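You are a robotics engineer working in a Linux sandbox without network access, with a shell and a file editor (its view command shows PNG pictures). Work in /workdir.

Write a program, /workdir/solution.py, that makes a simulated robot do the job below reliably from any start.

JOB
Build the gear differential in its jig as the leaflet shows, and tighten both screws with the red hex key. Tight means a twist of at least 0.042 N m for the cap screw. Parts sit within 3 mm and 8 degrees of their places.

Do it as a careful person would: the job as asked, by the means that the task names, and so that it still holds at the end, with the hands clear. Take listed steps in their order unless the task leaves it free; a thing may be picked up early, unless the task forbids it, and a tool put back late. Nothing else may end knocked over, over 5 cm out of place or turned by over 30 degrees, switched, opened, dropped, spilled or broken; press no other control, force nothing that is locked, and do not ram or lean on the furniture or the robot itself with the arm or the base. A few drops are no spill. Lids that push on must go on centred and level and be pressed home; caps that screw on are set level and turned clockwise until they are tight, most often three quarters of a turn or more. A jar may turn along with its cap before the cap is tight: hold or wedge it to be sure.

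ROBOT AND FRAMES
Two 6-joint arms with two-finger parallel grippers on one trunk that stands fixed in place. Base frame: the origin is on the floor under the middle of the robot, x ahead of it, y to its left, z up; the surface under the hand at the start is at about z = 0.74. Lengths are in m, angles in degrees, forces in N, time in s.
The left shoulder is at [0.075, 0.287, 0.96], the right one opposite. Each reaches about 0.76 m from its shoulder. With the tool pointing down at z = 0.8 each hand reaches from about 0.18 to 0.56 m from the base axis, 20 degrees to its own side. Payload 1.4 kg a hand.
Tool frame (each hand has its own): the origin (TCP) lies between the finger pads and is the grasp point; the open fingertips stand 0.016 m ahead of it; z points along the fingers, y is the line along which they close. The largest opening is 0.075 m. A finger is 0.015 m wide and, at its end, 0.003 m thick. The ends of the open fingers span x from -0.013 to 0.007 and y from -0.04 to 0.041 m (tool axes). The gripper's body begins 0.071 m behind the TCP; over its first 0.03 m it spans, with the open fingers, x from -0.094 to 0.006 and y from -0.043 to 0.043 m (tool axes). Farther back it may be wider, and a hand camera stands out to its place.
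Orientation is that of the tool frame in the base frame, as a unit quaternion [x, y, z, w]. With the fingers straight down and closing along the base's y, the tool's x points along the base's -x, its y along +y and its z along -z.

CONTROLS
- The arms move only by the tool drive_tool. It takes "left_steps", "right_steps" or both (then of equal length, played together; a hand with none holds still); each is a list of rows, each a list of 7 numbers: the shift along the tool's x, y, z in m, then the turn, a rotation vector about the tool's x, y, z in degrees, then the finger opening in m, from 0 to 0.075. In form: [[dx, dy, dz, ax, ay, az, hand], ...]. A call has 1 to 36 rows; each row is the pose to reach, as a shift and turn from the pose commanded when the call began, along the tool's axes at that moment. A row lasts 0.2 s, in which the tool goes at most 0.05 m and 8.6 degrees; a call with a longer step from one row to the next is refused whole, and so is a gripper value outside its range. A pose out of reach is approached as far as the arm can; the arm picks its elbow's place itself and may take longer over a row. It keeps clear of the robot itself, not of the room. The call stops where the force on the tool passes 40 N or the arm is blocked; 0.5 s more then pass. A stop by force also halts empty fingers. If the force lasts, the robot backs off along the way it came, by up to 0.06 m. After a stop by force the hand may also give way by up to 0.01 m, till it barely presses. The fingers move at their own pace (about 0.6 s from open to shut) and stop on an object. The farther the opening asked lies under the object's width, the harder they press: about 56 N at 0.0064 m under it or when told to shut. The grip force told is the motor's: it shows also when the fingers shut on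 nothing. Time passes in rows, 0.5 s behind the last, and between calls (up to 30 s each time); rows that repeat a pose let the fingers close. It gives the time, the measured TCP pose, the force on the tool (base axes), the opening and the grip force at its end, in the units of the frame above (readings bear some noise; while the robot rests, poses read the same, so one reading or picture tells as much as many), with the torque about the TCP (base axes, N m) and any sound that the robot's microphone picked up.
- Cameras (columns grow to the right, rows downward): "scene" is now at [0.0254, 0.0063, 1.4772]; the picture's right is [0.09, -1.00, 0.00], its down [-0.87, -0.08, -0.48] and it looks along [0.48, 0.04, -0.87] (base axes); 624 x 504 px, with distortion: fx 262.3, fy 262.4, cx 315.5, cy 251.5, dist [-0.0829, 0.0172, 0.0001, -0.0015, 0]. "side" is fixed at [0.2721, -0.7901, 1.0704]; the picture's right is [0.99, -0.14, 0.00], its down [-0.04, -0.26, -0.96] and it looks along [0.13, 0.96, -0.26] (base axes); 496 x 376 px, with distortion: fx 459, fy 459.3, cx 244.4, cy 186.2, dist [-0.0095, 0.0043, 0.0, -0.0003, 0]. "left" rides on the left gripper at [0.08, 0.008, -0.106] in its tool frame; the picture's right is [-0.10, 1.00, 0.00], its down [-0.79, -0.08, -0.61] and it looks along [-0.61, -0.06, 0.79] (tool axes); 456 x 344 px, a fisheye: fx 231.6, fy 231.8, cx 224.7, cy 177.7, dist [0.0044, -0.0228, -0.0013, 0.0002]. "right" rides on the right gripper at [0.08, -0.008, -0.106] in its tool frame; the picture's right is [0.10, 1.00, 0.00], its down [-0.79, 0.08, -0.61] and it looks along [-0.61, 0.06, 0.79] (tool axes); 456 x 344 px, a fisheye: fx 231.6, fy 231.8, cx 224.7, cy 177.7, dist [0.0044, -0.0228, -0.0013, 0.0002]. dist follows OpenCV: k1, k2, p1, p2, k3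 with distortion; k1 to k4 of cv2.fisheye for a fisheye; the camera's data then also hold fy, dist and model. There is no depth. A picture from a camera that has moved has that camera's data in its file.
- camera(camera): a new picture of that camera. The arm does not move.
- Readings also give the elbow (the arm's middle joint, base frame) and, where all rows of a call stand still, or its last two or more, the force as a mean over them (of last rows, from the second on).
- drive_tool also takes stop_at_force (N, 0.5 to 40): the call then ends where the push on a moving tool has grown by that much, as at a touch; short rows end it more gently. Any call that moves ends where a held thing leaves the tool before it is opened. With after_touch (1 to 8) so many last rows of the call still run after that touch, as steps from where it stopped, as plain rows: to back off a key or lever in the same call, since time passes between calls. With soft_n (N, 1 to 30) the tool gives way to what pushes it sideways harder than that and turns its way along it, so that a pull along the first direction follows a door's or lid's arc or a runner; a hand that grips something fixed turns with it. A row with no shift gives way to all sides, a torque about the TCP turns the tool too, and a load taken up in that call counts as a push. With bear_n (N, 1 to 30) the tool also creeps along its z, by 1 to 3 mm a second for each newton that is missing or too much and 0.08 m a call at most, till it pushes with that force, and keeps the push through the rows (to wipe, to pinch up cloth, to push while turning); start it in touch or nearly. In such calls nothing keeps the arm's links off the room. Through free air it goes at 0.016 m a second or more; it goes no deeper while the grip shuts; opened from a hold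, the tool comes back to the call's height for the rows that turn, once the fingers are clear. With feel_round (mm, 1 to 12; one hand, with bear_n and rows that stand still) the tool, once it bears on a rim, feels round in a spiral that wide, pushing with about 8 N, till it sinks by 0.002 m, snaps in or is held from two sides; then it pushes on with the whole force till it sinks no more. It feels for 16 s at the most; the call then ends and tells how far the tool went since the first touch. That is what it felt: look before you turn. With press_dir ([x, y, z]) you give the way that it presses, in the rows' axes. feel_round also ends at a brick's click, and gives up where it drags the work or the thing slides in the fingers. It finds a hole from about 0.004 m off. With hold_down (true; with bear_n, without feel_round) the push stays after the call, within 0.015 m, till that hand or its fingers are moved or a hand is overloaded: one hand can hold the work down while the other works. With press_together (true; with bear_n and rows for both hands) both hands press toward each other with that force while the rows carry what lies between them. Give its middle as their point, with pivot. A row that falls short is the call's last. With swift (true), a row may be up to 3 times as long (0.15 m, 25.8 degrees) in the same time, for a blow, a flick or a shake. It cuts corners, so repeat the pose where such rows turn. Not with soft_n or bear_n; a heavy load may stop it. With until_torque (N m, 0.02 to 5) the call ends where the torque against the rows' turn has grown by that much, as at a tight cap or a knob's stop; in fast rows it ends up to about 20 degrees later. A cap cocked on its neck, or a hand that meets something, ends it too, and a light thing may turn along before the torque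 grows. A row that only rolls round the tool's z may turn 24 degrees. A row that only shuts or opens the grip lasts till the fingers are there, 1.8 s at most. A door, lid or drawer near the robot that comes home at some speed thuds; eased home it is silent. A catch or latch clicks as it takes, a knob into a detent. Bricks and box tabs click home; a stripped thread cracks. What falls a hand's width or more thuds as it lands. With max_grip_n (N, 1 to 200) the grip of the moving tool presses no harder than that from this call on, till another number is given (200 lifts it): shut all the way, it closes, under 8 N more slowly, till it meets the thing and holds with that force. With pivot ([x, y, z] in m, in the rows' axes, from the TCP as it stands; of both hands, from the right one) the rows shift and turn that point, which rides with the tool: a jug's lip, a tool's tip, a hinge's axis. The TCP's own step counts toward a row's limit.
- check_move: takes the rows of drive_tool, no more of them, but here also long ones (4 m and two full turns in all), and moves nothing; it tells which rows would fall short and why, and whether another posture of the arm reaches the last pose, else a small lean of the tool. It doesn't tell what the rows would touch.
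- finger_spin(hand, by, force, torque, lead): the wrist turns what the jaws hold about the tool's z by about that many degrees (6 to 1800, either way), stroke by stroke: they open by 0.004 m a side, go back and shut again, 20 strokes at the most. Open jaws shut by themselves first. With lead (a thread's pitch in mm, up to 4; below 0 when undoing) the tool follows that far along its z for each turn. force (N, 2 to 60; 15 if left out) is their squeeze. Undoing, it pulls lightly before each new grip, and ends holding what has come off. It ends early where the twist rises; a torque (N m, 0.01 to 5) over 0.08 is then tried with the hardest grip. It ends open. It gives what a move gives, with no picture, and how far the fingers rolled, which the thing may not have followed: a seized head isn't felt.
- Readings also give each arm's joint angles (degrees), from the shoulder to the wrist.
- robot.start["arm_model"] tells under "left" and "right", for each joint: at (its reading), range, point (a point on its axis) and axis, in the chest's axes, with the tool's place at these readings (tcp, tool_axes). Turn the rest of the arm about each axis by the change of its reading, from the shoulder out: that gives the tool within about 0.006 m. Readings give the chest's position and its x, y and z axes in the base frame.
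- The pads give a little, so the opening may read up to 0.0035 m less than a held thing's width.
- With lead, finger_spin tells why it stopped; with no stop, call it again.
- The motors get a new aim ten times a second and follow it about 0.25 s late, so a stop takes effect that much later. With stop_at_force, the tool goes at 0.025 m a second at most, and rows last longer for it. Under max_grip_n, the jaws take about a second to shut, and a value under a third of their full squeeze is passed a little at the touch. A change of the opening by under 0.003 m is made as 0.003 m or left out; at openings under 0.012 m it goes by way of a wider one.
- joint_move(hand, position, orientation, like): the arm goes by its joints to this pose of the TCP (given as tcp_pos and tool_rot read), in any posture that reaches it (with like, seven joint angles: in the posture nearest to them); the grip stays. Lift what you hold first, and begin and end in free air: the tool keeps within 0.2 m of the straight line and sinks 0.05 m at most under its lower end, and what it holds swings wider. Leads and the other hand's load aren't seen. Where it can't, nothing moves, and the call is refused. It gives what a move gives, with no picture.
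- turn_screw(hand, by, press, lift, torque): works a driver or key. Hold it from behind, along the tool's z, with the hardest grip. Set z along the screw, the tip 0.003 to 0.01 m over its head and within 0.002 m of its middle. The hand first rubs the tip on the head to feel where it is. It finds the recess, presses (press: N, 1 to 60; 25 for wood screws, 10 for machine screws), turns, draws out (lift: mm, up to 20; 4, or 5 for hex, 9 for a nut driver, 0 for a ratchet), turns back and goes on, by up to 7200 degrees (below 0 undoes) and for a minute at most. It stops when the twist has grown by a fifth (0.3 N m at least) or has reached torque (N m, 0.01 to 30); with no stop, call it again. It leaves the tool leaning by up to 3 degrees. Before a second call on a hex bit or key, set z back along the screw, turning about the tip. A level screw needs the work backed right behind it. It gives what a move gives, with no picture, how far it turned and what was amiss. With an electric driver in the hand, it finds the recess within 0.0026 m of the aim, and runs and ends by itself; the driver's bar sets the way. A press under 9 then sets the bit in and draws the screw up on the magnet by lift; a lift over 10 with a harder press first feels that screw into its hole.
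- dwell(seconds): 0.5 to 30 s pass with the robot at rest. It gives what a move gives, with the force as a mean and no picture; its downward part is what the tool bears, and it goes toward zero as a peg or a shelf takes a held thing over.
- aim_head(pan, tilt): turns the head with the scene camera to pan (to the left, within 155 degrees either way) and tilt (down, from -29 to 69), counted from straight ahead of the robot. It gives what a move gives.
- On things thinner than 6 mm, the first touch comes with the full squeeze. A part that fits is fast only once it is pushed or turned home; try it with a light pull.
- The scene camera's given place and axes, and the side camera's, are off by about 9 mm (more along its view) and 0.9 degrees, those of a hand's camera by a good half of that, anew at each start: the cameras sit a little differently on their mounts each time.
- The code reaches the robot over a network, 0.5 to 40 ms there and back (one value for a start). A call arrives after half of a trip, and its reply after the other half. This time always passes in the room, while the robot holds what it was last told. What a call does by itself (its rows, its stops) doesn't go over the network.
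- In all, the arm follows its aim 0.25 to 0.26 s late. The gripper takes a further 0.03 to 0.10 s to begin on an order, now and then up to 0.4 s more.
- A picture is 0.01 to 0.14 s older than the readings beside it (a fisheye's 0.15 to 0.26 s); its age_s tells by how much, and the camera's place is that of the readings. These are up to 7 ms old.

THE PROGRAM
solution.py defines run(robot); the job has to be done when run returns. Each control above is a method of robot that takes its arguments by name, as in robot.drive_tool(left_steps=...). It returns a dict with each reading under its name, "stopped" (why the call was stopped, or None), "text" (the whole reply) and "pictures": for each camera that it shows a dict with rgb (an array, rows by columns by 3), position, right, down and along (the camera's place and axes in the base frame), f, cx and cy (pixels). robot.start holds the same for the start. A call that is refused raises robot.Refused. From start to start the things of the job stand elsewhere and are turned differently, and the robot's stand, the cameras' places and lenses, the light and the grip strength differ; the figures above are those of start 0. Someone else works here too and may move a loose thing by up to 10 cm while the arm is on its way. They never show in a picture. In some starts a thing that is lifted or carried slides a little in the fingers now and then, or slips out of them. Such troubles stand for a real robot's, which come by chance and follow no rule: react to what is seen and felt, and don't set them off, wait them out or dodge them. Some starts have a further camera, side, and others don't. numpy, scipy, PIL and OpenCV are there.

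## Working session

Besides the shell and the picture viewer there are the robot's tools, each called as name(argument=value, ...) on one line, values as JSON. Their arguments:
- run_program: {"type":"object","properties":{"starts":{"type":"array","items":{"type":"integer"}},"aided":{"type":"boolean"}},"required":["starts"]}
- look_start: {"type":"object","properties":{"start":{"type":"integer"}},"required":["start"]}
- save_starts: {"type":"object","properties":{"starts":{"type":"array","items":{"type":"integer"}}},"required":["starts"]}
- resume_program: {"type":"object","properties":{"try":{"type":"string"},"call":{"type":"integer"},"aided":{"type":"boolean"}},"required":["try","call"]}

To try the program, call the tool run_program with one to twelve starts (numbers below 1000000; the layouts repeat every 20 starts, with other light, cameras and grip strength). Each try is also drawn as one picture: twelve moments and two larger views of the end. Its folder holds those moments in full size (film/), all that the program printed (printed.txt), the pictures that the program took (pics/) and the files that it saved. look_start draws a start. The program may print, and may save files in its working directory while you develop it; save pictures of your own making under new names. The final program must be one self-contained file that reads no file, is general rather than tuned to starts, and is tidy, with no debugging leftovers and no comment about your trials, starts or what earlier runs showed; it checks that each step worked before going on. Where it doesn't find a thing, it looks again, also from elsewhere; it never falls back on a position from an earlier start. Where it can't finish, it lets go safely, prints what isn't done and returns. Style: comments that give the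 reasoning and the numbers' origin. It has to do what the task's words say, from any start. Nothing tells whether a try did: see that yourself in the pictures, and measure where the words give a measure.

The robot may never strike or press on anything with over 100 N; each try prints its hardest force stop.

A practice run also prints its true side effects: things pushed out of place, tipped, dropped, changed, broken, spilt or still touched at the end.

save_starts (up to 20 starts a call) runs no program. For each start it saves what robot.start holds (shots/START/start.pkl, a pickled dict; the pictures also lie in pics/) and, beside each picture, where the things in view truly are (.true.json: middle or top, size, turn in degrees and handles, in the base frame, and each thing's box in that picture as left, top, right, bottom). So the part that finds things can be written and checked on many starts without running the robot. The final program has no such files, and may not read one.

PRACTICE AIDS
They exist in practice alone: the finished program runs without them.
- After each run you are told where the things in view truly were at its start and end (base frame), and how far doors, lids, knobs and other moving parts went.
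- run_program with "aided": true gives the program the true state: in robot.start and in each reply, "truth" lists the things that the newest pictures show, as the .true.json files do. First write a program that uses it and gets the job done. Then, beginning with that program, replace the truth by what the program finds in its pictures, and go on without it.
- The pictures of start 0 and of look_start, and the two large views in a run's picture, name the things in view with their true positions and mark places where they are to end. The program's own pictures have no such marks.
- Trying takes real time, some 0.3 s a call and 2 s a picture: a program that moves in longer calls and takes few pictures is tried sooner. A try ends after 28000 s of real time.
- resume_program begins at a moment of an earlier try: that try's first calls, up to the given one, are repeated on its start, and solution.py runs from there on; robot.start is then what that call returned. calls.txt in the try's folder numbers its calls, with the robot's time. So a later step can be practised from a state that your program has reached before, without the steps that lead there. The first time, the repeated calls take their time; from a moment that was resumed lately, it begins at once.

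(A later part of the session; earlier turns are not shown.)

```bash
cd /workdir && cat src/f_motion.py src/g_cell.py
```

```text
# ---------------------------------------------------------------------------- moving

class Trouble(Exception):
    """A step did not work out."""


def between(A, B, f):
    return nudge(A, gap(B, A) * f)


def lifted(T, by):
    """T moved by a vector, or straight up by a number."""
    return frame(T[:3, 3] + (by * Z if np.isscalar(by) else by), T[:3, :3])


class Hand(Arm):
    """Drives one arm against its friction.

    A joint stays put until its command is about BAND ahead, then follows that far behind. So the command leads
    each joint by its band while it is to move, and returns to the joint afterwards.
    """

    BAND = np.array([0.3, 1.9, 0.85, 1.1, 0.9, 0.7]) * RAD
    STIFFNESS = np.array([80, 80, 80, 10, 10, 10])  # N m per radian, from pressing on the table
    SCATTER = np.array([0.06, 0.25, 0.4, 0.15, 0.1, 0.1]) * RAD  # of a small step, as the joint breaks free

    def __init__(self, robot, name):
        super().__init__(robot.start, name)
        self.robot, self.world = robot, None
        self.aim, self.exact, self.jaws = self.chain.fk(self.q), False, min(self.opening, 0.075)
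        # Friction differs from arm to arm, so these are learnt as it moves, for either way round: the lead
        # while gliding, and the lead that breaks a joint free in a short or a long kick.
        self.band = np.array([self.BAND * 0.85] * 2)
        self.stiction = np.array([[self.BAND * 1.35] * 2, [self.BAND * [1.5, 0.9, 1, 1, 1, 1]] * 2])

    def call(self, control, **arguments):
        reply = getattr(self.robot, control)(**arguments)
        self.world.read(reply)
        return reply

    def resync(self):
        """Makes the commanded pose known again, after a stop or a control that chose its own way. Free air only."""
        for rise in (0, 0.004, 0.01):
            T = lifted(self.chain.fk(self.q), rise)
            try:
                self.call("joint_move", hand=self.name, position=T[:3, 3].tolist(), like=self.chain.reading(self.q),
                          orientation=Rotation.from_matrix(T[:3, :3]).as_quat().tolist())
                self.aim, self.exact = T, True
                return
            except self.robot.Refused:
                continue

    def play(self, commands, **options):
        """Runs rows through these commanded joints. Returns the last reply."""
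        poses = [self.aim]
        for q in commands:
            T, last = self.chain.fk(q), poses[-1]
            step = gap(T, last)
            n = math.ceil(max(norm(step[:3]) / 0.048, norm(step[3:]) / (8.3 * RAD), 1e-9))
            poses += [between(last, T, (i + 1) / n) for i in range(n)]
        for first in range(0, len(poses) - 1, 36):
            part = [inv(poses[first]) @ T for T in poses[first + 1:first + 37]]
            rows = [[*D[:3, 3], *(rotvec(D) / RAD), self.jaws] for D in part]
            reply = self.call("drive_tool", **{self.name + "_steps": np.array(rows).tolist()}, **options)
            if reply["stopped"] or "out of reach" in reply["text"] or "bear_n" in options:
                self.aim, self.exact = self.chain.fk(self.q), False
                return reply
        self.aim = poses[-1]
        return reply

    def lead(self, q, force, tip):
        """How far the command must lie beyond the joints q to exert `force` at the point `tip` of the tool."""
        T, pts, axes = self.chain.links(q)
        return np.cross(axes, apply(T, tip) - pts) @ force / self.STIFFNESS

    def line(self, goal, start=None):
        """Joints along the straight line to the true pose `goal`, or None if the arm can't follow it."""
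        start = self.tool() if start is None else start
        step = gap(goal, start)
        n = math.ceil(max(norm(step[:3]) / 0.012, norm(step[3:]) / (4 * RAD), 1e-9))
        path = [self.joints_for(between(start, goal, (i + 1) / n), 1.5 * RAD) for i in range(n)]
        return None if any(q is None for q in path) else path

    def paced(self, path, pace):
        """The joint path from the present pose, cut into rows of `pace` metres that start and end gently."""
        path = np.array([self.q] + list(path))
        poses = [self.chain.fk(q) for q in path]
        steps = np.array([gap(b, a) for a, b in zip(poses, poses[1:])])
        length = np.r_[0, np.cumsum(np.maximum(norm(steps[:, :3], axis=1), 0.3 * norm(steps[:, 3:], axis=1)) + 1e-9)]
        n = math.ceil(length[-1] / pace)
        speed = np.minimum(1, np.minimum(np.arange(1, n + 3), np.arange(n + 2, 0, -1)) / 2.5) if n > 1 else np.ones(1)
        marks = np.r_[0, np.cumsum(speed)] / speed.sum() * length[-1]
        return np.array([np.interp(marks, length, column) for column in path.T]).T

    def led(self, path):
        """The commands that take the joints along a path (after its first point) in spite of their friction."""
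        way = np.clip(np.diff(path, axis=0) / (0.04 * RAD), -1, 1)
        return np.clip(path[1:] + way * np.where(way > 0, self.band[1], self.band[0]), self.chain.lo + 0.003, self.chain.hi - 0.003)

    def glide(self, path, pace=0.03, free=True):
        """Follows a joint path and comes to rest, so that a picture taken next is a still one."""
        if path is None:
            raise Trouble(f"the {self.name} arm can't reach there")
        path = self.paced(path, pace)
        commands = list(self.led(path))
        reply = self.play(commands + commands[-1:] * 2 + [path[-1]])
        if self.exact and free:
            last = path[-1] - path[max(0, len(path) - 5)]
            which = (last > 0).astype(int), range(6)
            clear = (np.abs(last) > 0.5 * RAD) & (last * (path[-1] - path[-2]) > 0.03 * RAD * np.abs(last))
            self.band[which] += 0.5 * np.clip((path[-1] - self.q) * np.sign(last), -0.8 * RAD, 0.8 * RAD) * clear
            self.band = np.clip(self.band, 0.3 * self.BAND, 1.8 * self.BAND)
        if (np.abs(self.q - path[-1]) > self.BAND + 1.2 * RAD).any():
            print("glide off", self.name, (self.q - path[-1]) / RAD, reply["stopped"], reply["text"][:200].split("left_tcp")[0])  #dev
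        return reply

    def slide(self, goal, pace=0.02, free=True):
        return self.glide(self.line(goal), pace, free)

    def inch(self, step):
        """Turns joints by small amounts, each with a short kick that barely breaks it free."""
        before, long = self.q, (np.abs(step) > 0.7 * RAD) | (np.arange(6) == 0)
        which, gain = (long.astype(int), (step > 0).astype(int), range(6)), np.where(long, 1.0, 0.5)
        kick, rows = np.sign(step) * self.stiction[which] + step / gain, np.where(long, 3, 1)
        self.play([before + np.where(rows > i, kick, step) for i in range(rows[step != 0].max() + 2)])
        short = np.abs(step) - np.sign(step) * (self.q - before)
        self.stiction[which] += 0.5 * np.clip(short / gain, -0.4 * RAD, 0.4 * RAD)
        self.stiction = np.clip(self.stiction, 0.5 * self.BAND, 2.4 * self.BAND)

    def settle(self, goal, point, allow, tries=8):
        """Brings the tool to the true pose `goal` within `allow` (shift at `point`, turn; base axes).

        Each round uses only the joints whose gain outweighs their scatter. Returns whether it got there.
        """
        for _ in range(tries):
            T = self.tool()
            tip = apply(inv(goal), point)
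            error = np.r_[point - apply(T, tip), gap(goal, T)[3:]] / allow
            if np.abs(error).max() < 1 or _ == tries - 1: print("  settle", _, (error * allow * SC).round(2))  #dev
            if np.abs(error).max() < 1:
                return True
            J = self.chain.jacobian(self.q)
            J[:3] += np.cross(J[3:].T, apply(T, tip) - T[:3, 3]).T
            J, best = J / allow[:, None], None
            for choice in range(1, 64):
                used = np.array([choice >> j & 1 for j in range(6)], bool)
                step = np.zeros(6)
                step[used] = np.linalg.solve(J[:, used].T @ J[:, used] + np.eye(used.sum()) * (0.2 / RAD) ** 2, J[:, used].T @ error)
                cost = 3 * norm(error - J @ step) ** 2 + ((J * self.SCATTER)[:, used] ** 2).sum()
                if best is None or cost < best[0]:
                    best = cost, step
            self.inch(best[1])
        return False

    def grip(self, opening, force=200, wait=5):
        self.jaws = opening
        return self.call("drive_tool", **{self.name + "_steps": [[0, 0, 0, 0, 0, 0, opening]] * wait}, max_grip_n=force)


# ---------------------------------------------------------------------------- the work place

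KIND = {"jig": "jig", "gear board": "gear board", "flange board": "flange board", "case": "case", "lower sun": "sun",
        "cross": "cross", "upper sun": "sun", "gasket": "gasket", "ring": "ring", "first screw": "screw",
        "second screw": "screw", "key": "key", "bearing": "bearing", "cup": "cup"}
MARKS = ("jig", "gear board", "flange board")
LIMB = 0.045  # half the thickness of an arm's links


def pointing(p, roll=0.0, pitch=0.0, side=0.0):
    """A tool frame at p with the fingers down, rolled about the vertical, then leaned (degrees)."""
    return frame(p, rz(roll * RAD) @ rx(side * RAD) @ ry((180 - pitch) * RAD))


def apart(a, b, far=0.04):
    """The gap between two things; gaps over `far` are given as `far`."""
    if norm(a.centre() - b.centre()) > a.shape.radius + b.shape.radius + far:
        return far
    for one, other in ((a, b), (b, a)):
        pts = apply(inv(other.T) @ one.T, one.shape.skin)
        pts = pts[((pts > other.shape.lo - far) & (pts < other.shape.hi + far)).all(1)]
        if len(pts):
            far = min(far, other.shape.distance(pts).min())
    return far


def lowest(thing):
    return (thing.shape.skin @ thing.T[2, :3]).min() + thing.T[2, 3]


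class Cell:
    """Both hands in their surroundings: looking, and getting about without touching anything."""

    def __init__(self, robot):
        self.robot, self.rng, self.views, self.walls = robot, np.random.default_rng(0), [], []
        self.left, self.right = self.hands = Hand(robot, "left"), Hand(robot, "right")
        self.world = self.left.world = self.right.world = World(self.hands, KIND)
        self.things = self.world.things
        self.firm = list(MARKS)  # things whose places can be trusted to steady a picture

    def other(self, hand):
        return self.left if hand is self.right else self.right

    def picture(self, hand):
        view = View(self.robot.camera(camera=hand.name)["pictures"][hand.name])
        view.T = hand.tool() @ hand.eye()
        # The gripper's rails hide all below a third of a focal length; the lens's circle ends at 0.98.
        y, x = np.indices(view.free.shape)
        view.free[(y > view.c[1] + 0.3 * view.f[1]) | (np.hypot(x - view.c[0], y - view.c[1]) > 0.96 * view.f[0])] = 0
        view.balance()
        return view

    def look(self, hand, *wanted, need=0.45):
        """Takes a picture, finds its camera by the firm things, then measures the wanted ones. Returns their scores."""
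        view, world = self.picture(hand), self.world
        eye = world.slot[hand.name].start + 12
        if world.P.diagonal()[eye:eye + 3].max() > (0.6 * MM) ** 2 and not world.held(hand):
            world.measure(hand, view, hand.body()[0], 0.4)
        firm = [self.things[name] for name in self.firm if name in self.things and self.things[name] not in wanted]
        firm.sort(key=lambda t: norm(t.centre() - view.T[:3, 3]) / math.sqrt(t.shape.radius))
        view.T = hand.tool() @ hand.eye()
        seen = {}
        if world.orient(hand, view, firm):
            for thing in firm + list(wanted):
                if thing.name in MARKS or thing in wanted or norm(thing.centre() - view.T[:3, 3]) < 0.22:
                    world.last = None  #dev
                    seen[thing.name] = world.measure(hand, view, thing, need if thing in wanted else 0.5)
                    seen[thing.name + "#"] = world.last  #dev
        view.T, view.own = hand.tool() @ hand.eye(), world.scene(hand)[len(self.things):]
        view.cache, view.steady = {}, any((seen.get(t.name) or 0) >= 0.5 for t in firm)
        self.views.append(view)
        dev_look(self, hand, view, seen, wanted)  #dev
        return [seen.get(thing.name) for thing in wanted]

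    def limbs(self, hand, q):
        pts = hand.chain.links(q + hand.bend(q, hand.fix))[1]
        pts[0] = pts[0] - 0.16 * Z  # the shoulder stands on a post
        return np.concatenate([np.linspace(pts[i], pts[i + 1], n) for i, n in ((0, 4), (1, 6), (2, 6), (3, 2))])

    def room(self, hand, q, fingers=None, load=None, skip=(), extra=(), far=0.04):
        """The least gap between the arm at the joints q, with `load` (a thing and its grip), and all else."""
        T, other = hand.tool(q), self.other(hand)
        own = hand.body(T, fingers) + ([load[0].at(T @ load[1])] if load else [])
        rest = [t for t in self.things.values() if t.name not in skip and t.name != own[-1].name] + list(extra) + self.walls
        limbs = self.limbs(hand, q)
        far = min([far] + [lowest(t) - TABLE for t in own] + [t.distance(limbs).min() - LIMB for t in self.walls]
                  + [t.distance(limbs[:7]).min() - LIMB for t in own])
        if other.name not in skip:
            theirs, body = self.limbs(other, other.q), other.body()
            # The robot refuses to come near itself, so the arms keep a further 15 mm apart.
            far = min([far + 0.015, norm(limbs[:, None] - theirs, axis=2).min() - 2 * LIMB]
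                      + [t.distance(limbs).min() - LIMB for t in body] + [t.distance(theirs).min() - LIMB for t in own]
                      + [apart(a, b, far + 0.015) for a in own for b in body]) - 0.015
        for a in own:
            for b in rest:
                far = apart(a, b, far)
        return far

    def load(self, hand):
        thing = self.world.held(hand)
        return thing and (thing, self.world.grips[thing.name][1])

    def raised(self, hand, q, height):
        """Joints for the pose at q lifted by `height`, drawn in toward the shoulder as far as the reach needs."""
        T = hand.tool(q)
        inward = unit((hand.chain.base - T[:3, 3]) * [1, 1, 0])
        tries = (hand.joints_for(lifted(T, height * (Z + k * inward)), 1.5 * RAD) for k in (0, 0.25, 0.5, 1))
        return next((found for found in tries if found is not None), None)

    def route(self, hand, goal):
        """A joint path to the joints `goal` that keeps 25 mm from everything, or as much as its ends allow."""
        load = self.load(hand)
        ends = [min(0.025, self.room(hand, q, load=load)) for q in (hand.q, goal)]
        places = [hand.tool(q)[:3, 3] for q in (hand.q, goal)]

        def spare(corners, least):
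            worst, path = 1.0, []
            for a, b in zip(corners, corners[1:]):
                path += list(np.linspace(a, b, 2 + int(np.abs(b - a) @ [1, 1, 1, 0.6, 0.6, 0.4] / (3 * RAD)))[1:])
            for i in self.rng.permutation(len(path)):
                p = hand.tool(path[i])[:3, 3]
                need = min([0.025] + [end - 0.003 + 0.25 * norm(p - place) for end, place in zip(ends, places)])
                worst = min(worst, self.room(hand, path[i], load=load, far=0.026) - need)
                if worst < least:
                    break
            return worst, path

        best = -1.0, None
        heights = [(0, 0), (0.04, 0), (0, 0.04), (0.04, 0.04), (0.08, 0.04), (0.04, 0.08), (0.09, 0.09), (0.14, 0.14)]
        for i, (up, down) in enumerate(heights + list(self.rng.uniform(0, 0.14, (40, 2)))):
            corners = [hand.q, self.raised(hand, hand.q, up), self.raised(hand, goal, down), goal]
            if i >= len(heights):
                corners.insert(2, hand.joints_for(pointing(self.rng.uniform([0.2, -0.15, 0.92], [0.42, 0.15, 1.05])
                                                           + hand.chain.base[1] * Y, self.rng.uniform(-60, 60))))
            best = max(best, spare([q for q in corners if q is not None], best[0]), key=lambda found: found[0])
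            if best[0] >= 0:
                break
        if best[0] < 0: print("route", hand.name, i, round(best[0] * 1e3, 1), np.round(ends, 3))  #dev
        return best[1] if best[0] > -0.012 else None

    def travel(self, hand, goal):
        """Takes the hand through free air to the true pose `goal`."""
        q = hand.joints_for(goal, 1.5 * RAD)
        if not hand.exact:
            hand.resync()
        hand.glide(None if q is None else self.route(hand, q), 0.03 if self.world.held(hand) else 0.04)

    def park(self, hand):
        self.travel(hand, pointing([0.25, math.copysign(0.42, hand.chain.base[1]), 0.98]))

    def behold(self, hand, point, bearing, slope, distance, *wanted):
        """Looks at `point` from about that distance, along a ray of about that bearing and slope from the vertical.

        The point comes to lie 22 degrees above the picture's middle, clear of the fingers. Returns the scores of
        the wanted things, or None if there is no such view.
        """
        eye = hand.eye()
        ray = eye[:3, :3] @ unit([0, -0.4, 1])
        changes = itertools.product(range(-120, 121, 20), range(-30, 31, 10), (0, 0.025, 0.05), (0, -20, 20))
        blocks = [t for t in self.things.values() if t.distance(point) > 0.025]
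        for turn, lean, farther, side in sorted(changes, key=lambda c: norm(np.array(c) / [40, 15, 0.03, 15])):
            T = pointing(point, bearing + turn, slope + lean - 15, side) @ frame(-eye[:3, 3] - ray * (distance + farther))
            q, camera = hand.joints_for(T, 6 * RAD), apply(T, eye[:3, 3])
            if (q is not None and self.room(hand, q, SHAPES["open"], self.load(hand), far=0.025) >= 0.025
                    and trace(blocks, camera, unit(point - camera)[None])[0][0] > distance + farther - 0.03):
                hand.jaws = hand.jaws if self.world.held(hand) else 0.075
                self.travel(hand, T)
                return self.look(hand, *wanted)
        return None
```

```bash
cd /workdir && cat src/h_find.py src/i_handle.py
```

```text
# ---------------------------------------------------------------------------- finding things

def tones(rgb):
    """Log brightness, red over green and green over blue: shade shifts mostly the first."""
    c = np.log(np.maximum(np.asarray(rgb, np.float32), 0) + 12)
    return np.stack([c[..., 1], c[..., 0] - c[..., 1], c[..., 1] - c[..., 2]], -1)


def within(polygon, xy, margin):
    """Whether points lie inside a convex polygon by at least the margin."""
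    inward = unit(np.roll(polygon, 1, 0) - polygon)[:, ::-1] * [1, -1]
    inward *= np.sign((polygon.mean(0) - polygon[0]) @ inward[0])
    return np.all([(xy - p) @ n > margin for p, n in zip(polygon, inward)], 0)


def furniture(view):
    """From a picture of the whole table: its outline, the jig and boards, and the leaflet as an obstacle."""
    step, corner = 0.002, np.array([0.05, -0.9])
    xy = corner + step * np.stack(np.indices((550, 900)), -1)
    px = view.project(np.concatenate([xy, np.full(xy.shape[:2] + (1,), TABLE + 0.008)], -1))
    light, red, yellow = np.moveaxis(tones(view.sample(px)) - tones(WOOD) * [1, 0, 0], -1, 0)
    wood = (light > -0.7) & (red > 0.07) & (red < 0.3) & (yellow > 0.18) & (yellow < 0.6) & view.usable(px)
    wood = cv2.morphologyEx(wood.astype(np.uint8), cv2.MORPH_OPEN, np.ones((5, 5)))
    _, labels, stats, _ = cv2.connectedComponentsWithStats(wood)
    if len(stats) < 2:
        raise Trouble("the table is not in view")
    hull = cv2.convexHull(cv2.findNonZero(np.isin(labels, 1 + np.flatnonzero(stats[1:, 4] > 0.2 * stats[1:, 4].max())).astype(np.uint8)))
    table = cv2.fillConvexPoly(np.zeros_like(wood), hull, 1) > 0
    white = table & (light > -0.35) & (np.abs(red) < 0.08) & (yellow < 0.16)
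    blue = table & (red < -0.1) & (yellow < 0)

    def rectangle(mask, kind, least):
        """The place, within 45 degrees of square, where the kind's outline has most of `mask` in it and least round it."""
        half, best = SHAPES[kind].hi[:2], (least, None)
        grid = step * (np.stack(np.indices((141, 141)), -1) - 70)
        for yaw in np.arange(-44, 45, 2) * RAD:
            out = (np.abs(grid @ rz(yaw)[:2, :2]) - half).max(-1)
            inner, outer = (out < 0) & (out > -0.025), (out > 0) & (out < 0.015)
            match = cv2.filter2D(mask.astype(np.float32), -1, inner / inner.sum() - outer / outer.sum())
            if match.max() > best[0]:
                best = match.max(), frame([*xy.reshape(-1, 2)[match.argmax()], TABLE], rz(yaw))
        if best[1] is None:
            raise Trouble(f"no {kind} in view")
        return best[1], (np.abs((xy - best[1][:2, 3]) @ best[1][:2, :2]) - half).max(-1) < 0.02

    marks, boards = [Thing("jig", SHAPES["jig"], rectangle(blue, "jig", 0.3)[0])], []
    for _ in range(2):
        T, covered = rectangle(white & (xy[..., 0] < marks[0].T[0, 3] + 0.16), "gear board", 0.45)
        white &= ~covered
        # The green gasket and the blue bearing tell the flange board.
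        boards.append(((covered & (red < -0.15)).sum(), T))
    marks += [Thing(name, SHAPES[name], T) for name, (_, T) in zip(MARKS[1:], sorted(boards, key=lambda b: b[0]))]
    for thing in marks:
        fit_thing(thing, [view], [], spread([3, 3, 0.01], [0.01, 0.01, 2]), (2, 2))
    print("marks", [((t.T[:2, 3] * 1e3).round(1), round(rotvec(t.T)[2] / RAD, 1)) for t in marks])  #dev

    # The leaflet is the large white patch that is left; its foot is the patch's longest edge that faces the robot.
    sheet = cv2.morphologyEx(white.astype(np.uint8), cv2.MORPH_OPEN, np.ones((3, 3)))
    _, labels, stats, _ = cv2.connectedComponentsWithStats(sheet)
    walls = []
    if len(stats) > 1 and stats[1:, 4].max() * step ** 2 > 0.01:
        ring = cv2.convexHull(cv2.findNonZero((labels == 1 + stats[1:, 4].argmax()).astype(np.uint8)))
        ring = corner + step * cv2.approxPolyDP(ring, 4, True)[:, 0, ::-1]
        a, b = max(((a, b) for a, b in zip(ring, np.roll(ring, 1, 0)) if (a + b)[0] / 2 < ring[:, 0].mean()),
                   key=lambda edge: abs(edge[0][1] - edge[1][1]))
        half = max(norm(b - a) / MM / 2, 210) + 10
        # It stands 270 mm high and leans back by some 27 degrees; the block is a little steeper.
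        block = Block("white", [(x, y, z) for z, front in ((0, -5), (280, 110)) for x, y in
                                ((front, -half), (220, -half), (220, half), (front, half))])
        walls = [Thing("leaflet", Shape([block], 20), frame([*(a + b) / 2, TABLE], rz(math.atan((a - b)[0] / (b - a)[1]))))]
    return corner + step * hull[:, 0, ::-1], marks, walls


# Ranges of the three tones, brightness counted from the wood's, that each colour takes in light and shade.
HUES = dict(orange=((-9, 9), (0.36, 9), (0.55, 9)), glare=((-0.2, 9), (0.1, 0.4), (0.3, 9)), red=((-9, 9), (0.7, 9), (-9, 0.5)),
            gold=((-1.2, 9), (0.1, 0.4), (0.5, 9)), brass=((-1.6, 9), (0.05, 0.45), (0.22, 9)),
            green=((-9, 9), (-9, -0.25), (0.05, 9)), cyan=((-9, 9), (-9, -0.18), (-9, 0.05)),
            grey=((-1.3, 9), (-0.08, 0.08), (-0.12, 0.15)), dark=((-9, -0.7), (-0.15, 0.2), (-0.2, 0.28)))
# Each kind's colours, the telling one first; the kinds that are easiest to tell come first.
LOOKS = {"key": ("red", "grey"), "case": ("orange", "glare"), "gasket": ("green",), "bearing": ("cyan", "grey"),
         "ring": ("dark", "grey"), "cross": ("gold", "brass", "dark", "grey"), "sun": ("grey", "dark"),
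         "cup": ("brass",), "screw": ("dark", "grey")}


class Clues:
    """What a view shows that the table and the known things don't explain."""

    def __init__(self, view, marks, others, table):
        self.view, self.cache, free, eye = view, {}, view.free > 0, view.T[:3, 3]
        self.rays = view.rays(np.stack(np.indices(free.shape)[::-1], -1)).astype(np.float32)
        painted, depth, which = np.zeros(view.rgb.shape, np.float32), np.zeros(free.shape), np.full(free.shape, 99)
        depth[free], painted[free], which[free] = trace(marks + others + view.own, eye, self.rays[free])
        window, bright = np.ones((5, 5)), tones(WOOD) * np.float32([1, 0, 0])
        self.valid = cv2.erode((which < len(marks)).astype(np.float32), window)
        self.tones, due = tones(view.smooth(0.6)) - bright, tones(painted) - bright
        beyond = ~within(table, eye[:2] + depth[..., None] * self.rays[..., :2], 0.015)
        flats = [(np.abs(painted - PAINT[paint]) < 1).all(-1) & ~beyond for paint in ("wood", "white", "blue")]
        # The arm's shadow and the lens's falloff change slowly across the picture, so they are taken out.
        seen = self.tones.copy()
        for flat in flats:
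            plain = flat & (self.valid > 0) & (np.abs(self.tones - due) < [0.9, 0.12, 0.25]).all(-1)
            sums = cv2.GaussianBlur(np.dstack([(self.tones - due) * plain[..., None], plain]).astype(np.float32), (0, 0), 14)
            seen[flat] -= (sums[..., :3] / (sums[..., 3:] + 0.01))[flat]
        # The fixtures' walls may show any grey, the jig's also its blue, and the room any grey or brown.
        rough, low, high = sum(flats) == 0, due.copy(), due.copy()
        low[rough], high[rough] = (-9, -0.03, -0.05), (9, 0.05, 0.1)
        low[rough & (which == 0)], high[beyond] = (-9, -0.6, -0.5), (9, 0.3, 0.6)
        off = seen - seen.clip(cv2.erode(low, window), cv2.dilate(high, window))
        # Wood in a thing's shadow is darker and yellower.
        shade = flats[0] * off[..., 0].clip(-0.9, 0)
        off -= shade[..., None] * np.float32([0.7, -0.04, -0.2])
        self.odd = 1 - np.exp(-((off / [0.22, 0.12, 0.2]) ** 2).sum(-1) ** 2).astype(np.float32)
        self.telling = 1 - 0.8 * cv2.dilate(rough.astype(np.float32), window)

    def hide(self, thing):
        mask = np.zeros(self.valid.shape, np.uint8)
        cv2.fillConvexPoly(mask, cv2.convexHull(self.view.project(apply(thing.T, thing.shape.skin)).astype(np.int32)), 1)
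        near = mask > 0
        mask[near] = trace([thing], self.view.T[:3, 3], self.rays[near])[2] >= 0
        self.valid[cv2.dilate(mask, np.ones((7, 7))) > 0] = 0

    def evidence(self, hues):
        """For each pixel from -1, surely not, to 1, surely a thing of these colours."""
        if hues not in self.cache:
            fits = 0
            for low, high in (np.float32(HUES[hue]).T for hue in hues):
                off = (self.tones - self.tones.clip(low, high)) / np.float32([0.2, 0.06, 0.1])
                fits = np.maximum(fits, np.exp(-(off ** 2).sum(-1)))
            self.cache = {hues: self.odd * (1.3 * fits - 0.3) - (1 - self.odd) * (1 - fits + 0.4 * fits * self.telling)}
        return self.valid * self.cache[hues]

    def at(self, picture, pts):
        px = self.view.project(pts).astype(np.float32)
        return cv2.remap(picture, px.reshape(-1, px.shape[-2], 2), None, cv2.INTER_LINEAR).reshape(px.shape[:-1] + picture.shape[2:])


# How many times a kind looks nearly the same in one turn about its axis (0: from all sides), and in how many
# of those it truly is the same.
FOLDS = {"case": (0, 2), "sun": (0, 0), "cross": (4, 4), "gasket": (0, 4), "ring": (0, 4), "bearing": (0, 0),
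         "cup": (0, 2), "screw": (0, 0), "key": (2, 2)}
REVERSIBLE = ("cross", "gasket")


def attitudes(folds, most):
    """Orientations about 15 degrees apart, tilted by up to `most` degrees."""
    found = []
    for tilt in np.arange(0, most + 1, 15) * RAD:
        for way in np.linspace(0, 2 * math.pi, max(1, round(24 * math.sin(tilt))), endpoint=False):
            found += [rz(way) @ ry(tilt) @ rz(spin * RAD - way) for spin in (range(0, 360 // folds, 15) if folds else (0,))]
    return np.array(found)


def across(ray):
    """Two axes square to a ray that points down."""
    side = unit(np.cross(ray, X))
    return np.array([side, np.cross(unit(ray), side)])


class Finder:
    """Finds loose parts in views whose cameras are known: by colour, then by silhouette, then by edges."""

    def __init__(self, views, marks, others, table):
        self.known = marks + others
        self.clues = [Clues(view, marks, others, table) for view in views]
        axes = np.arange(0.15, 0.75, 0.003), np.arange(-0.62, 0.62, 0.003), [TABLE]
        self.floor = np.stack(np.meshgrid(*axes, indexing="ij"), -1)[:, :, 0]
        self.open = within(table, self.floor[..., :2], 0.02)

    def spots(self, kind, count):
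        """The places where most views agree on a patch of the kind's telling colour and size."""
        shape, votes = SHAPES[kind], []
        size = min(shape.hi[1], 0.014)
        maps = []
        for clue in self.clues:
            seen, blur = clue.evidence(LOOKS[kind][:1]).clip(0), max(1, 0.6 * size * clue.view.f[0] / 0.25)
            maps.append(cv2.GaussianBlur(seen, (0, 0), blur) - 0.8 * cv2.GaussianBlur(seen, (0, 0), 4 * blur))
        heights = np.r_[0.006, 0.015, shape.skin[:, 2].mean() + np.array([0, 0.008, 0.016])]
        for height in heights:
            total, weight = 0, 0.5
            for clue, picture in zip(self.clues, maps):
                pts = self.floor + height * Z
                near = np.minimum(1, (0.27 / norm(pts - clue.view.T[:3, 3], axis=-1)) ** 3)
                seen, valid = np.moveaxis(clue.at(np.dstack([picture, clue.valid]), pts), -1, 0)
                total, weight = total + near * seen, weight + near * valid
            votes.append(total / weight * self.open)
        level, votes, found = np.argmax(votes, 0), np.max(votes, 0), []
        while len(found) < count and votes.max() > 0.03:
            i = np.unravel_index(votes.argmax(), votes.shape)
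            found.append(self.floor[i] + heights[level[i]] * Z)
            print("   spot", kind, (found[-1] * 1e3).round(0), votes.max().round(2))  #dev
            votes[norm(self.floor - self.floor[i], axis=-1) < shape.radius + 0.003] = 0
        return found

    def witnesses(self, point, radius):
        """Up to five clues that show the point well, from sides as different as may be."""
        ball = point + radius * np.r_[np.eye(3), -np.eye(3), [[0, 0, 0]]]
        pool = [(clue.at(clue.valid, ball).mean() * 0.25 / norm(clue.view.T[:3, 3] - point), clue) for clue in self.clues]
        chosen = []
        while pool and len(chosen) < 5:
            def worth(entry):
                ways = [unit(clue.view.T[:3, 3] - point) for clue in [entry[1]] + chosen]
                return entry[0] * min([1] + [0.3 + 2 * norm(way - ways[0]) for way in ways[1:]])
            best = max(pool, key=worth)
            if worth(best) < 0.2:
                break
            pool.remove(best)
            chosen.append(best[1])
        return chosen

    def poses(self, kind, point, clues):
        """Poses near `point`, the best first, by how well their silhouettes and dark patches match the clues."""
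        shape, turns = SHAPES[kind], attitudes(FOLDS[kind][0], 180 if kind == "sun" else 105)
        anchor = shape.skin.mean(0)
        cell = min(0.0032, norm(shape.skin - anchor, axis=1).max() / 11.4)
        grains = np.stack(np.meshgrid(*[np.arange(lo, hi + cell / 2, 0.6 * cell) for lo, hi in zip(shape.lo, shape.hi)]), -1).reshape(-1, 3)
        grains = grains[(np.abs(shape.distance(grains) + 0.5 * cell) < 0.6 * cell) & (norm(grains - anchor, axis=1) < 12.4 * cell)]
        light, grains = tones(shape.colour)[np.abs([p.distance(grains) for p in shape.pieces]).argmin(0), 0], grains - anchor
        reach = math.ceil((0.006 + 0.4 * shape.radius) / cell)
        # Whatever its attitude, a part rests on the table, a board or a stand: 0 to 20 mm up.
        shifts = np.stack(np.meshgrid(*[np.arange(-reach, reach + 1) * cell] * 2, np.arange(0, 0.0201, 0.002)), -1).reshape(-1, 3)
        rests = np.c_[np.tile(point[:2], (len(turns), 1)), TABLE - (turns[:, 2] @ (shape.skin - anchor).T).min(1)]
        total, area = 0, 0
        for clue in clues:
            eye = clue.view.T[:3, 3]
            ray, axes, span = unit(point - eye), across(point - eye), 3 * reach + 12
            pts = point + cell * (np.stack(np.indices((2 * span + 1,) * 2), -1) - span) @ axes
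            seen, bright = clue.at(clue.evidence(LOOKS[kind]), pts), clue.at(clue.tones[..., 0].copy(), pts)
            bright = seen.clip(0) * (bright - (bright * seen.clip(0)).sum() / (seen.clip(0).sum() + 1e-6)).clip(-1, 1)
            windows = np.lib.stride_tricks.sliding_window_view(np.dstack([seen, bright]), (25, 25), (0, 1)).reshape(-1, 1250)
            masks = np.zeros((len(turns), 2, 625), np.float32)
            for mask, R in zip(masks, turns):
                order = np.argsort(-grains @ (ray @ R))
                cells = np.rint(grains[order] @ (axes @ R / cell).T + 12).astype(int) @ [25, 1]
                mask[0, cells], mask[1, cells] = 1, light[order]
                mask[1] -= mask[0] * mask[1].sum() / mask[0].sum()
            places = (rests - eye)[:, None].astype(np.float32) + shifts.astype(np.float32)
            where = np.rint(places @ axes.T * (norm(point - eye) / cell / (places @ ray))[..., None] + 3 * reach).clip(0, 6 * reach)
            weight, match = norm(point - eye) ** -2, masks.reshape(-1, 1250) @ windows.T
            total = total + weight * np.take_along_axis(match, where.astype(int) @ [6 * reach + 1, 1], 1)
            area = area + weight * masks[:, 0].sum(1).mean()
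        best = total.max(1) / area
        best += 0.25 - max(0.1, best.max())
        while best.max() > 0:
            # Most parts stand upright, so that is tried first.
            i = (best + (turns[:, 2, 2] > 0.999) * (best > 0)).argmax()
            yield frame(rests[i] + shifts[total[i].argmax()], turns[i]) @ frame(-anchor)
            ways = turns[:, :, 2] @ turns[i][:, 2]
            best[(np.abs(ways) if kind in REVERSIBLE else ways) > (0.98 if turns[i, 2, 2] > 0.999 else 0.93)] = 0

    def refine(self, thing, views):
        """Fits a part's edges. Returns the share of them that shows, and the covariance of its pose."""
        rough, true = FOLDS[thing.name]
        fit_thing(thing, views, self.known, spread(2, 6), (3, 3, 2))
        if true and not rough:
            spins = [thing.at(thing.T @ frame(R=rz(a * RAD))) for a in range(0, 360 // true, 9)]
            scores = np.array([agreement([Edges(view, t, self.known, 200) for view in views]) for t in spins])
            peaks = np.argsort(-scores * (scores >= np.maximum(np.roll(scores, 1), np.roll(scores, -1))))[:3]
            thing.T = max((spins[i] for i in peaks), key=lambda t: fit_thing(t, views, self.known, spread(2, 5), (3, 2))[0]).T
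        score, cov = fit_thing(thing, views, self.known, spread(2, 5), (2, 2))
        # A part that stands level is known better than pictures can tell.
        slant = np.cross(thing.T[:3, 2], Z) * np.sign(thing.T[2, 2])
        if norm(slant) < 8 * RAD:
            level = thing.at(nudge(thing.T @ frame(thing.shape.mid), np.r_[0, 0, 0, slant]) @ frame(-thing.shape.mid))
            fit = fit_thing(level, views, self.known, spread(2, [0.3, 0.3, 3]), (2, 2))
            if fit[0] > score - 0.02 - 0.06 * (1 - norm(slant) / (8 * RAD)):
                thing.T, (score, cov) = level.T, fit
        if thing.name in REVERSIBLE and thing.T[2, 2] < 0:
            thing.T = thing.T @ frame(2 * thing.shape.mid, rx(math.pi))
        return score, cov

    def cover(self, thing, clues):
        """The evidence within a part's silhouette, less the like evidence just outside it, as a share of its area."""
        grid, total, area = 1.3 * thing.shape.radius * (np.stack(np.indices((61, 61)), -1) / 30 - 1), 0, 1e-9
        for clue in clues:
            eye = clue.view.T[:3, 3]
            pts = thing.centre() + grid @ across(thing.centre() - eye)
            inside = (trace([thing], eye, unit(pts - eye).reshape(-1, 3))[2] >= 0).reshape(61, 61)
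            rim = (cv2.dilate(inside.astype(np.uint8), np.ones((9, 9))) > 0) & ~inside
            seen, weight = clue.at(clue.evidence(LOOKS[thing.name]), pts), norm(thing.centre() - eye) ** -2
            total += weight * (seen[inside].sum() - seen[rim].clip(0).sum())
            area += weight * (clue.at(clue.valid, pts)[inside].sum() + 0.1 * inside.sum())
        return total / area

    def find(self, kind, count=1):
        """Up to `count` parts of a kind, each with the covariance of its pose."""
        found = []
        for point in self.spots(kind, 3 * count + 1):
            sure = [thing for merit, thing, _ in found if merit > 0.65]
            if len(sure) >= count or any(norm(thing.centre() - point) < thing.shape.radius for thing in sure):
                continue
            clues, fits = self.witnesses(point, SHAPES[kind].hi[1]), []
            for T in itertools.islice(self.poses(kind, point, clues), 8) if len(clues) > 1 else ():
                if len(fits) >= 4 and max(fit[0] for fit in fits) > 0.65:
                    break
                thing = Thing(kind, SHAPES[kind], T)
                score, cov = self.refine(thing, [clue.view for clue in clues])
                # It has to rest on something, without sinking into anything.
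                rest = min([lowest(thing) - TABLE] + [apart(thing, other) for other in self.known])
                cover = self.cover(thing, clues)
                fits.append((score + 0.4 * cover - 0.04 * max(0, abs(rest) / MM - 2), thing, cov))
                print("     pose %.2f %.2f -> %.2f" % (cover, score, fits[-1][0]), len(clues), (thing.centre() * 1e3).round(1), "tilt %.0f -> %.0f" % (math.acos(T[2, 2]) / RAD, math.acos(thing.T[2, 2]) / RAD), "rest %.1f" % (rest * 1e3))  #dev
            if fits:
                found.append(max(fits, key=lambda fit: fit[0]))
        chosen = []
        for merit, thing, cov in sorted(found, key=lambda fit: -fit[0]):
            if merit > (0.65 if kind == "screw" else 0.45) and len(chosen) < count and all(apart(thing, other) > -0.003 for other, _ in chosen):
                chosen.append((thing, cov))
        for thing, _ in chosen:
            self.known = self.known + [Thing(f"{kind} {len(self.known)}", thing.shape, thing.T)]
            for clue in self.clues:
                clue.hide(thing)
        return chosen


# ---------------------------------------------------------------------------- taking and setting parts

class Hold:
    """A way to hold a part: the point between the pads (mm along its axis), the width there, how far the
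    fingertips reach past that point, the squeeze, and the step between the closing directions that work."""

    def __init__(self, height, width, past, force, step=15, flip=False, first=0):
        self.height, self.width, self.past, self.force = height * MM, width * MM, past * MM, force
        self.turns, self.flip = range(first, 360, step), flip

    def frame(self, turn, lean):
        """The tool in the part's frame. The finger widens backward, so a deep hold lies a little behind its front."""
        R = (rx(math.pi) if self.flip else np.eye(3)) @ pointing([0, 0, 0], turn, lean)[:3, :3]
        return frame(self.height * Z, R) @ frame([0, 0, self.past - 0.016])


HOLDS = {"case": Hold(31, 54, 8, 200), "lower sun": Hold(32, 28, 4.5, 200), "cross": Hold(4.7, 27.8, 2.2, 200, 90),
         "upper sun": Hold(9, 8, 8, 200, flip=True), "gasket": Hold(0.75, 54.2, 2.5, 6), "ring": Hold(16.5, 19.4, 5, 200),
         "screw": Hold(16, 6.6, 3, 200), "key": Hold(86, 13.2, 14, 200, 180), "bearing": Hold(4.5, 31.8, 3.5, 200),
         "cup": Hold(12, 16, 6, 200)}


class Handler(Cell):
    """Plans grips, and picks parts up with them."""

    def comfort(self, hand, T, fingers, skip, extra=(), want=0.004):
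        """How good a working pose is: about 0 at best, None if it is out of reach or touches something."""
        q = hand.joints_for(T, 5 * RAD)
        if q is None or hand.joints_for(lifted(T, 0.025), 2 * RAD) is None:
            return None
        room = min(self.room(hand, q, f, None, skip, extra, 3 * want) for f in fingers)
        if room < 0.0003:
            return None
        spare = np.minimum(q - hand.chain.lo, hand.chain.hi - q)
        spare[2] = q[2] - hand.chain.crank - 15 * RAD
        return -want / room + 1 / 3 - (np.maximum(0, 1 - spare / (25 * RAD)) ** 2).sum() - 0.1 * abs(q[5]) - 0.3 * abs(q[4])

    def plan(self, thing, hold, seats, hands, extra=()):
        """The best (merit, hand, tool in the part's frame, seat, opening) to take `thing` to one of `seats`."""
        best, skip = None, (thing.name, "left", "right")
        shut, eased = finger_shape(hold.width), finger_shape(hold.width + 0.005)
        wide = {gap: finger_shape(min(0.075, hold.width + gap)) for gap in (0.016, 0.009)}
        for hand in hands:
            placing = {}
            for lean in sorted(range(-50, 51, 5), key=abs):
                if best and best[0] > -abs(lean) / 25:
                    break
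                for turn in hold.turns:
                    grip = hold.frame(turn, lean)
                    T = thing.T @ grip
                    if T[2, 2] > -0.55 or abs(T[2, 1]) > 0.62 or hand.joints_for(T) is None:
                        continue
                    if apart(hand.body(T, shut)[1], thing) < 0.004:
                        continue
                    takes = [(self.comfort(hand, T, (fingers, shut), skip), gap) for gap, fingers in wide.items()]
                    takes = [(merit - 0.004 / gap + 0.25, gap) for merit, gap in takes if merit is not None]
                    for seat in seats if takes else ():
                        key = tuple((seat @ grip)[:3].round(3).ravel() + 0)
                        if key not in placing:
                            placing[key] = self.comfort(hand, seat @ grip, (eased,), skip, extra)
                        if placing[key] is not None:
                            merit = max(takes)[0] + placing[key] - abs(lean) / 25 - 2 * (1 + T[2, 2])
                            if best is None or merit > best[0]:
                                best = merit, hand, grip, seat, min(0.075, hold.width + max(takes)[1])
        return best

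    def take(self, name, seats, hands):
        """Picks a part up so that it can go to one of `seats`. Returns the hand and the seat."""
        thing, hold = self.things[name], HOLDS.get(name) or HOLDS[KIND[name]]
        found = self.plan(thing, hold, seats, hands)
        if found is None:
            raise Trouble(f"no grip on the {name}")
        merit, hand, grip, seat, hand.jaws = found
        print("plan", name, hand.name, round(merit, 2), (hand.joints_for(thing.T @ grip) / RAD).round(0), (hand.joints_for(seat @ grip) / RAD).round(0), hand.jaws)  #dev

        def goal(back=0.0):
            return lifted(thing.T @ grip, back * unit(Z - (thing.T @ grip)[:3, 2]))

        self.travel(hand, goal(0.045))
        self.look(hand, thing)
        hand.slide(goal(hold.past + 0.014))
        self.look(hand, thing)
        allow = np.r_[0.7 * MM, 0.7 * MM, 1.2 * MM, [1.5 * RAD] * 3]
        hand.settle(goal(hold.past + 0.014), thing.centre(), allow * [2, 2, 4, 1, 1, 1], 3)
        hand.slide(goal(0.002), 0.008)
        self.look(hand, thing)
        hand.settle(goal(), apply(thing.T, hold.height * Z), allow)
        self.look(hand, thing)
        hand.settle(goal(), apply(thing.T, hold.height * Z), allow)
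        hand.grip(0, hold.force)
        print("gripped", hand.opening, (gap(hand.tool(), goal()) * SC).round(1))  #dev
        self.world.put(thing, spread(1, 2), hand)
        hand.slide(lifted(hand.tool(), 0.035), 0.01)
        self.look(hand, thing)
        print("in hand", hand.opening, (gap(inv(hand.tool()) @ thing.T @ grip, np.eye(4)) * SC).round(1))  #dev
        return hand, seat
```

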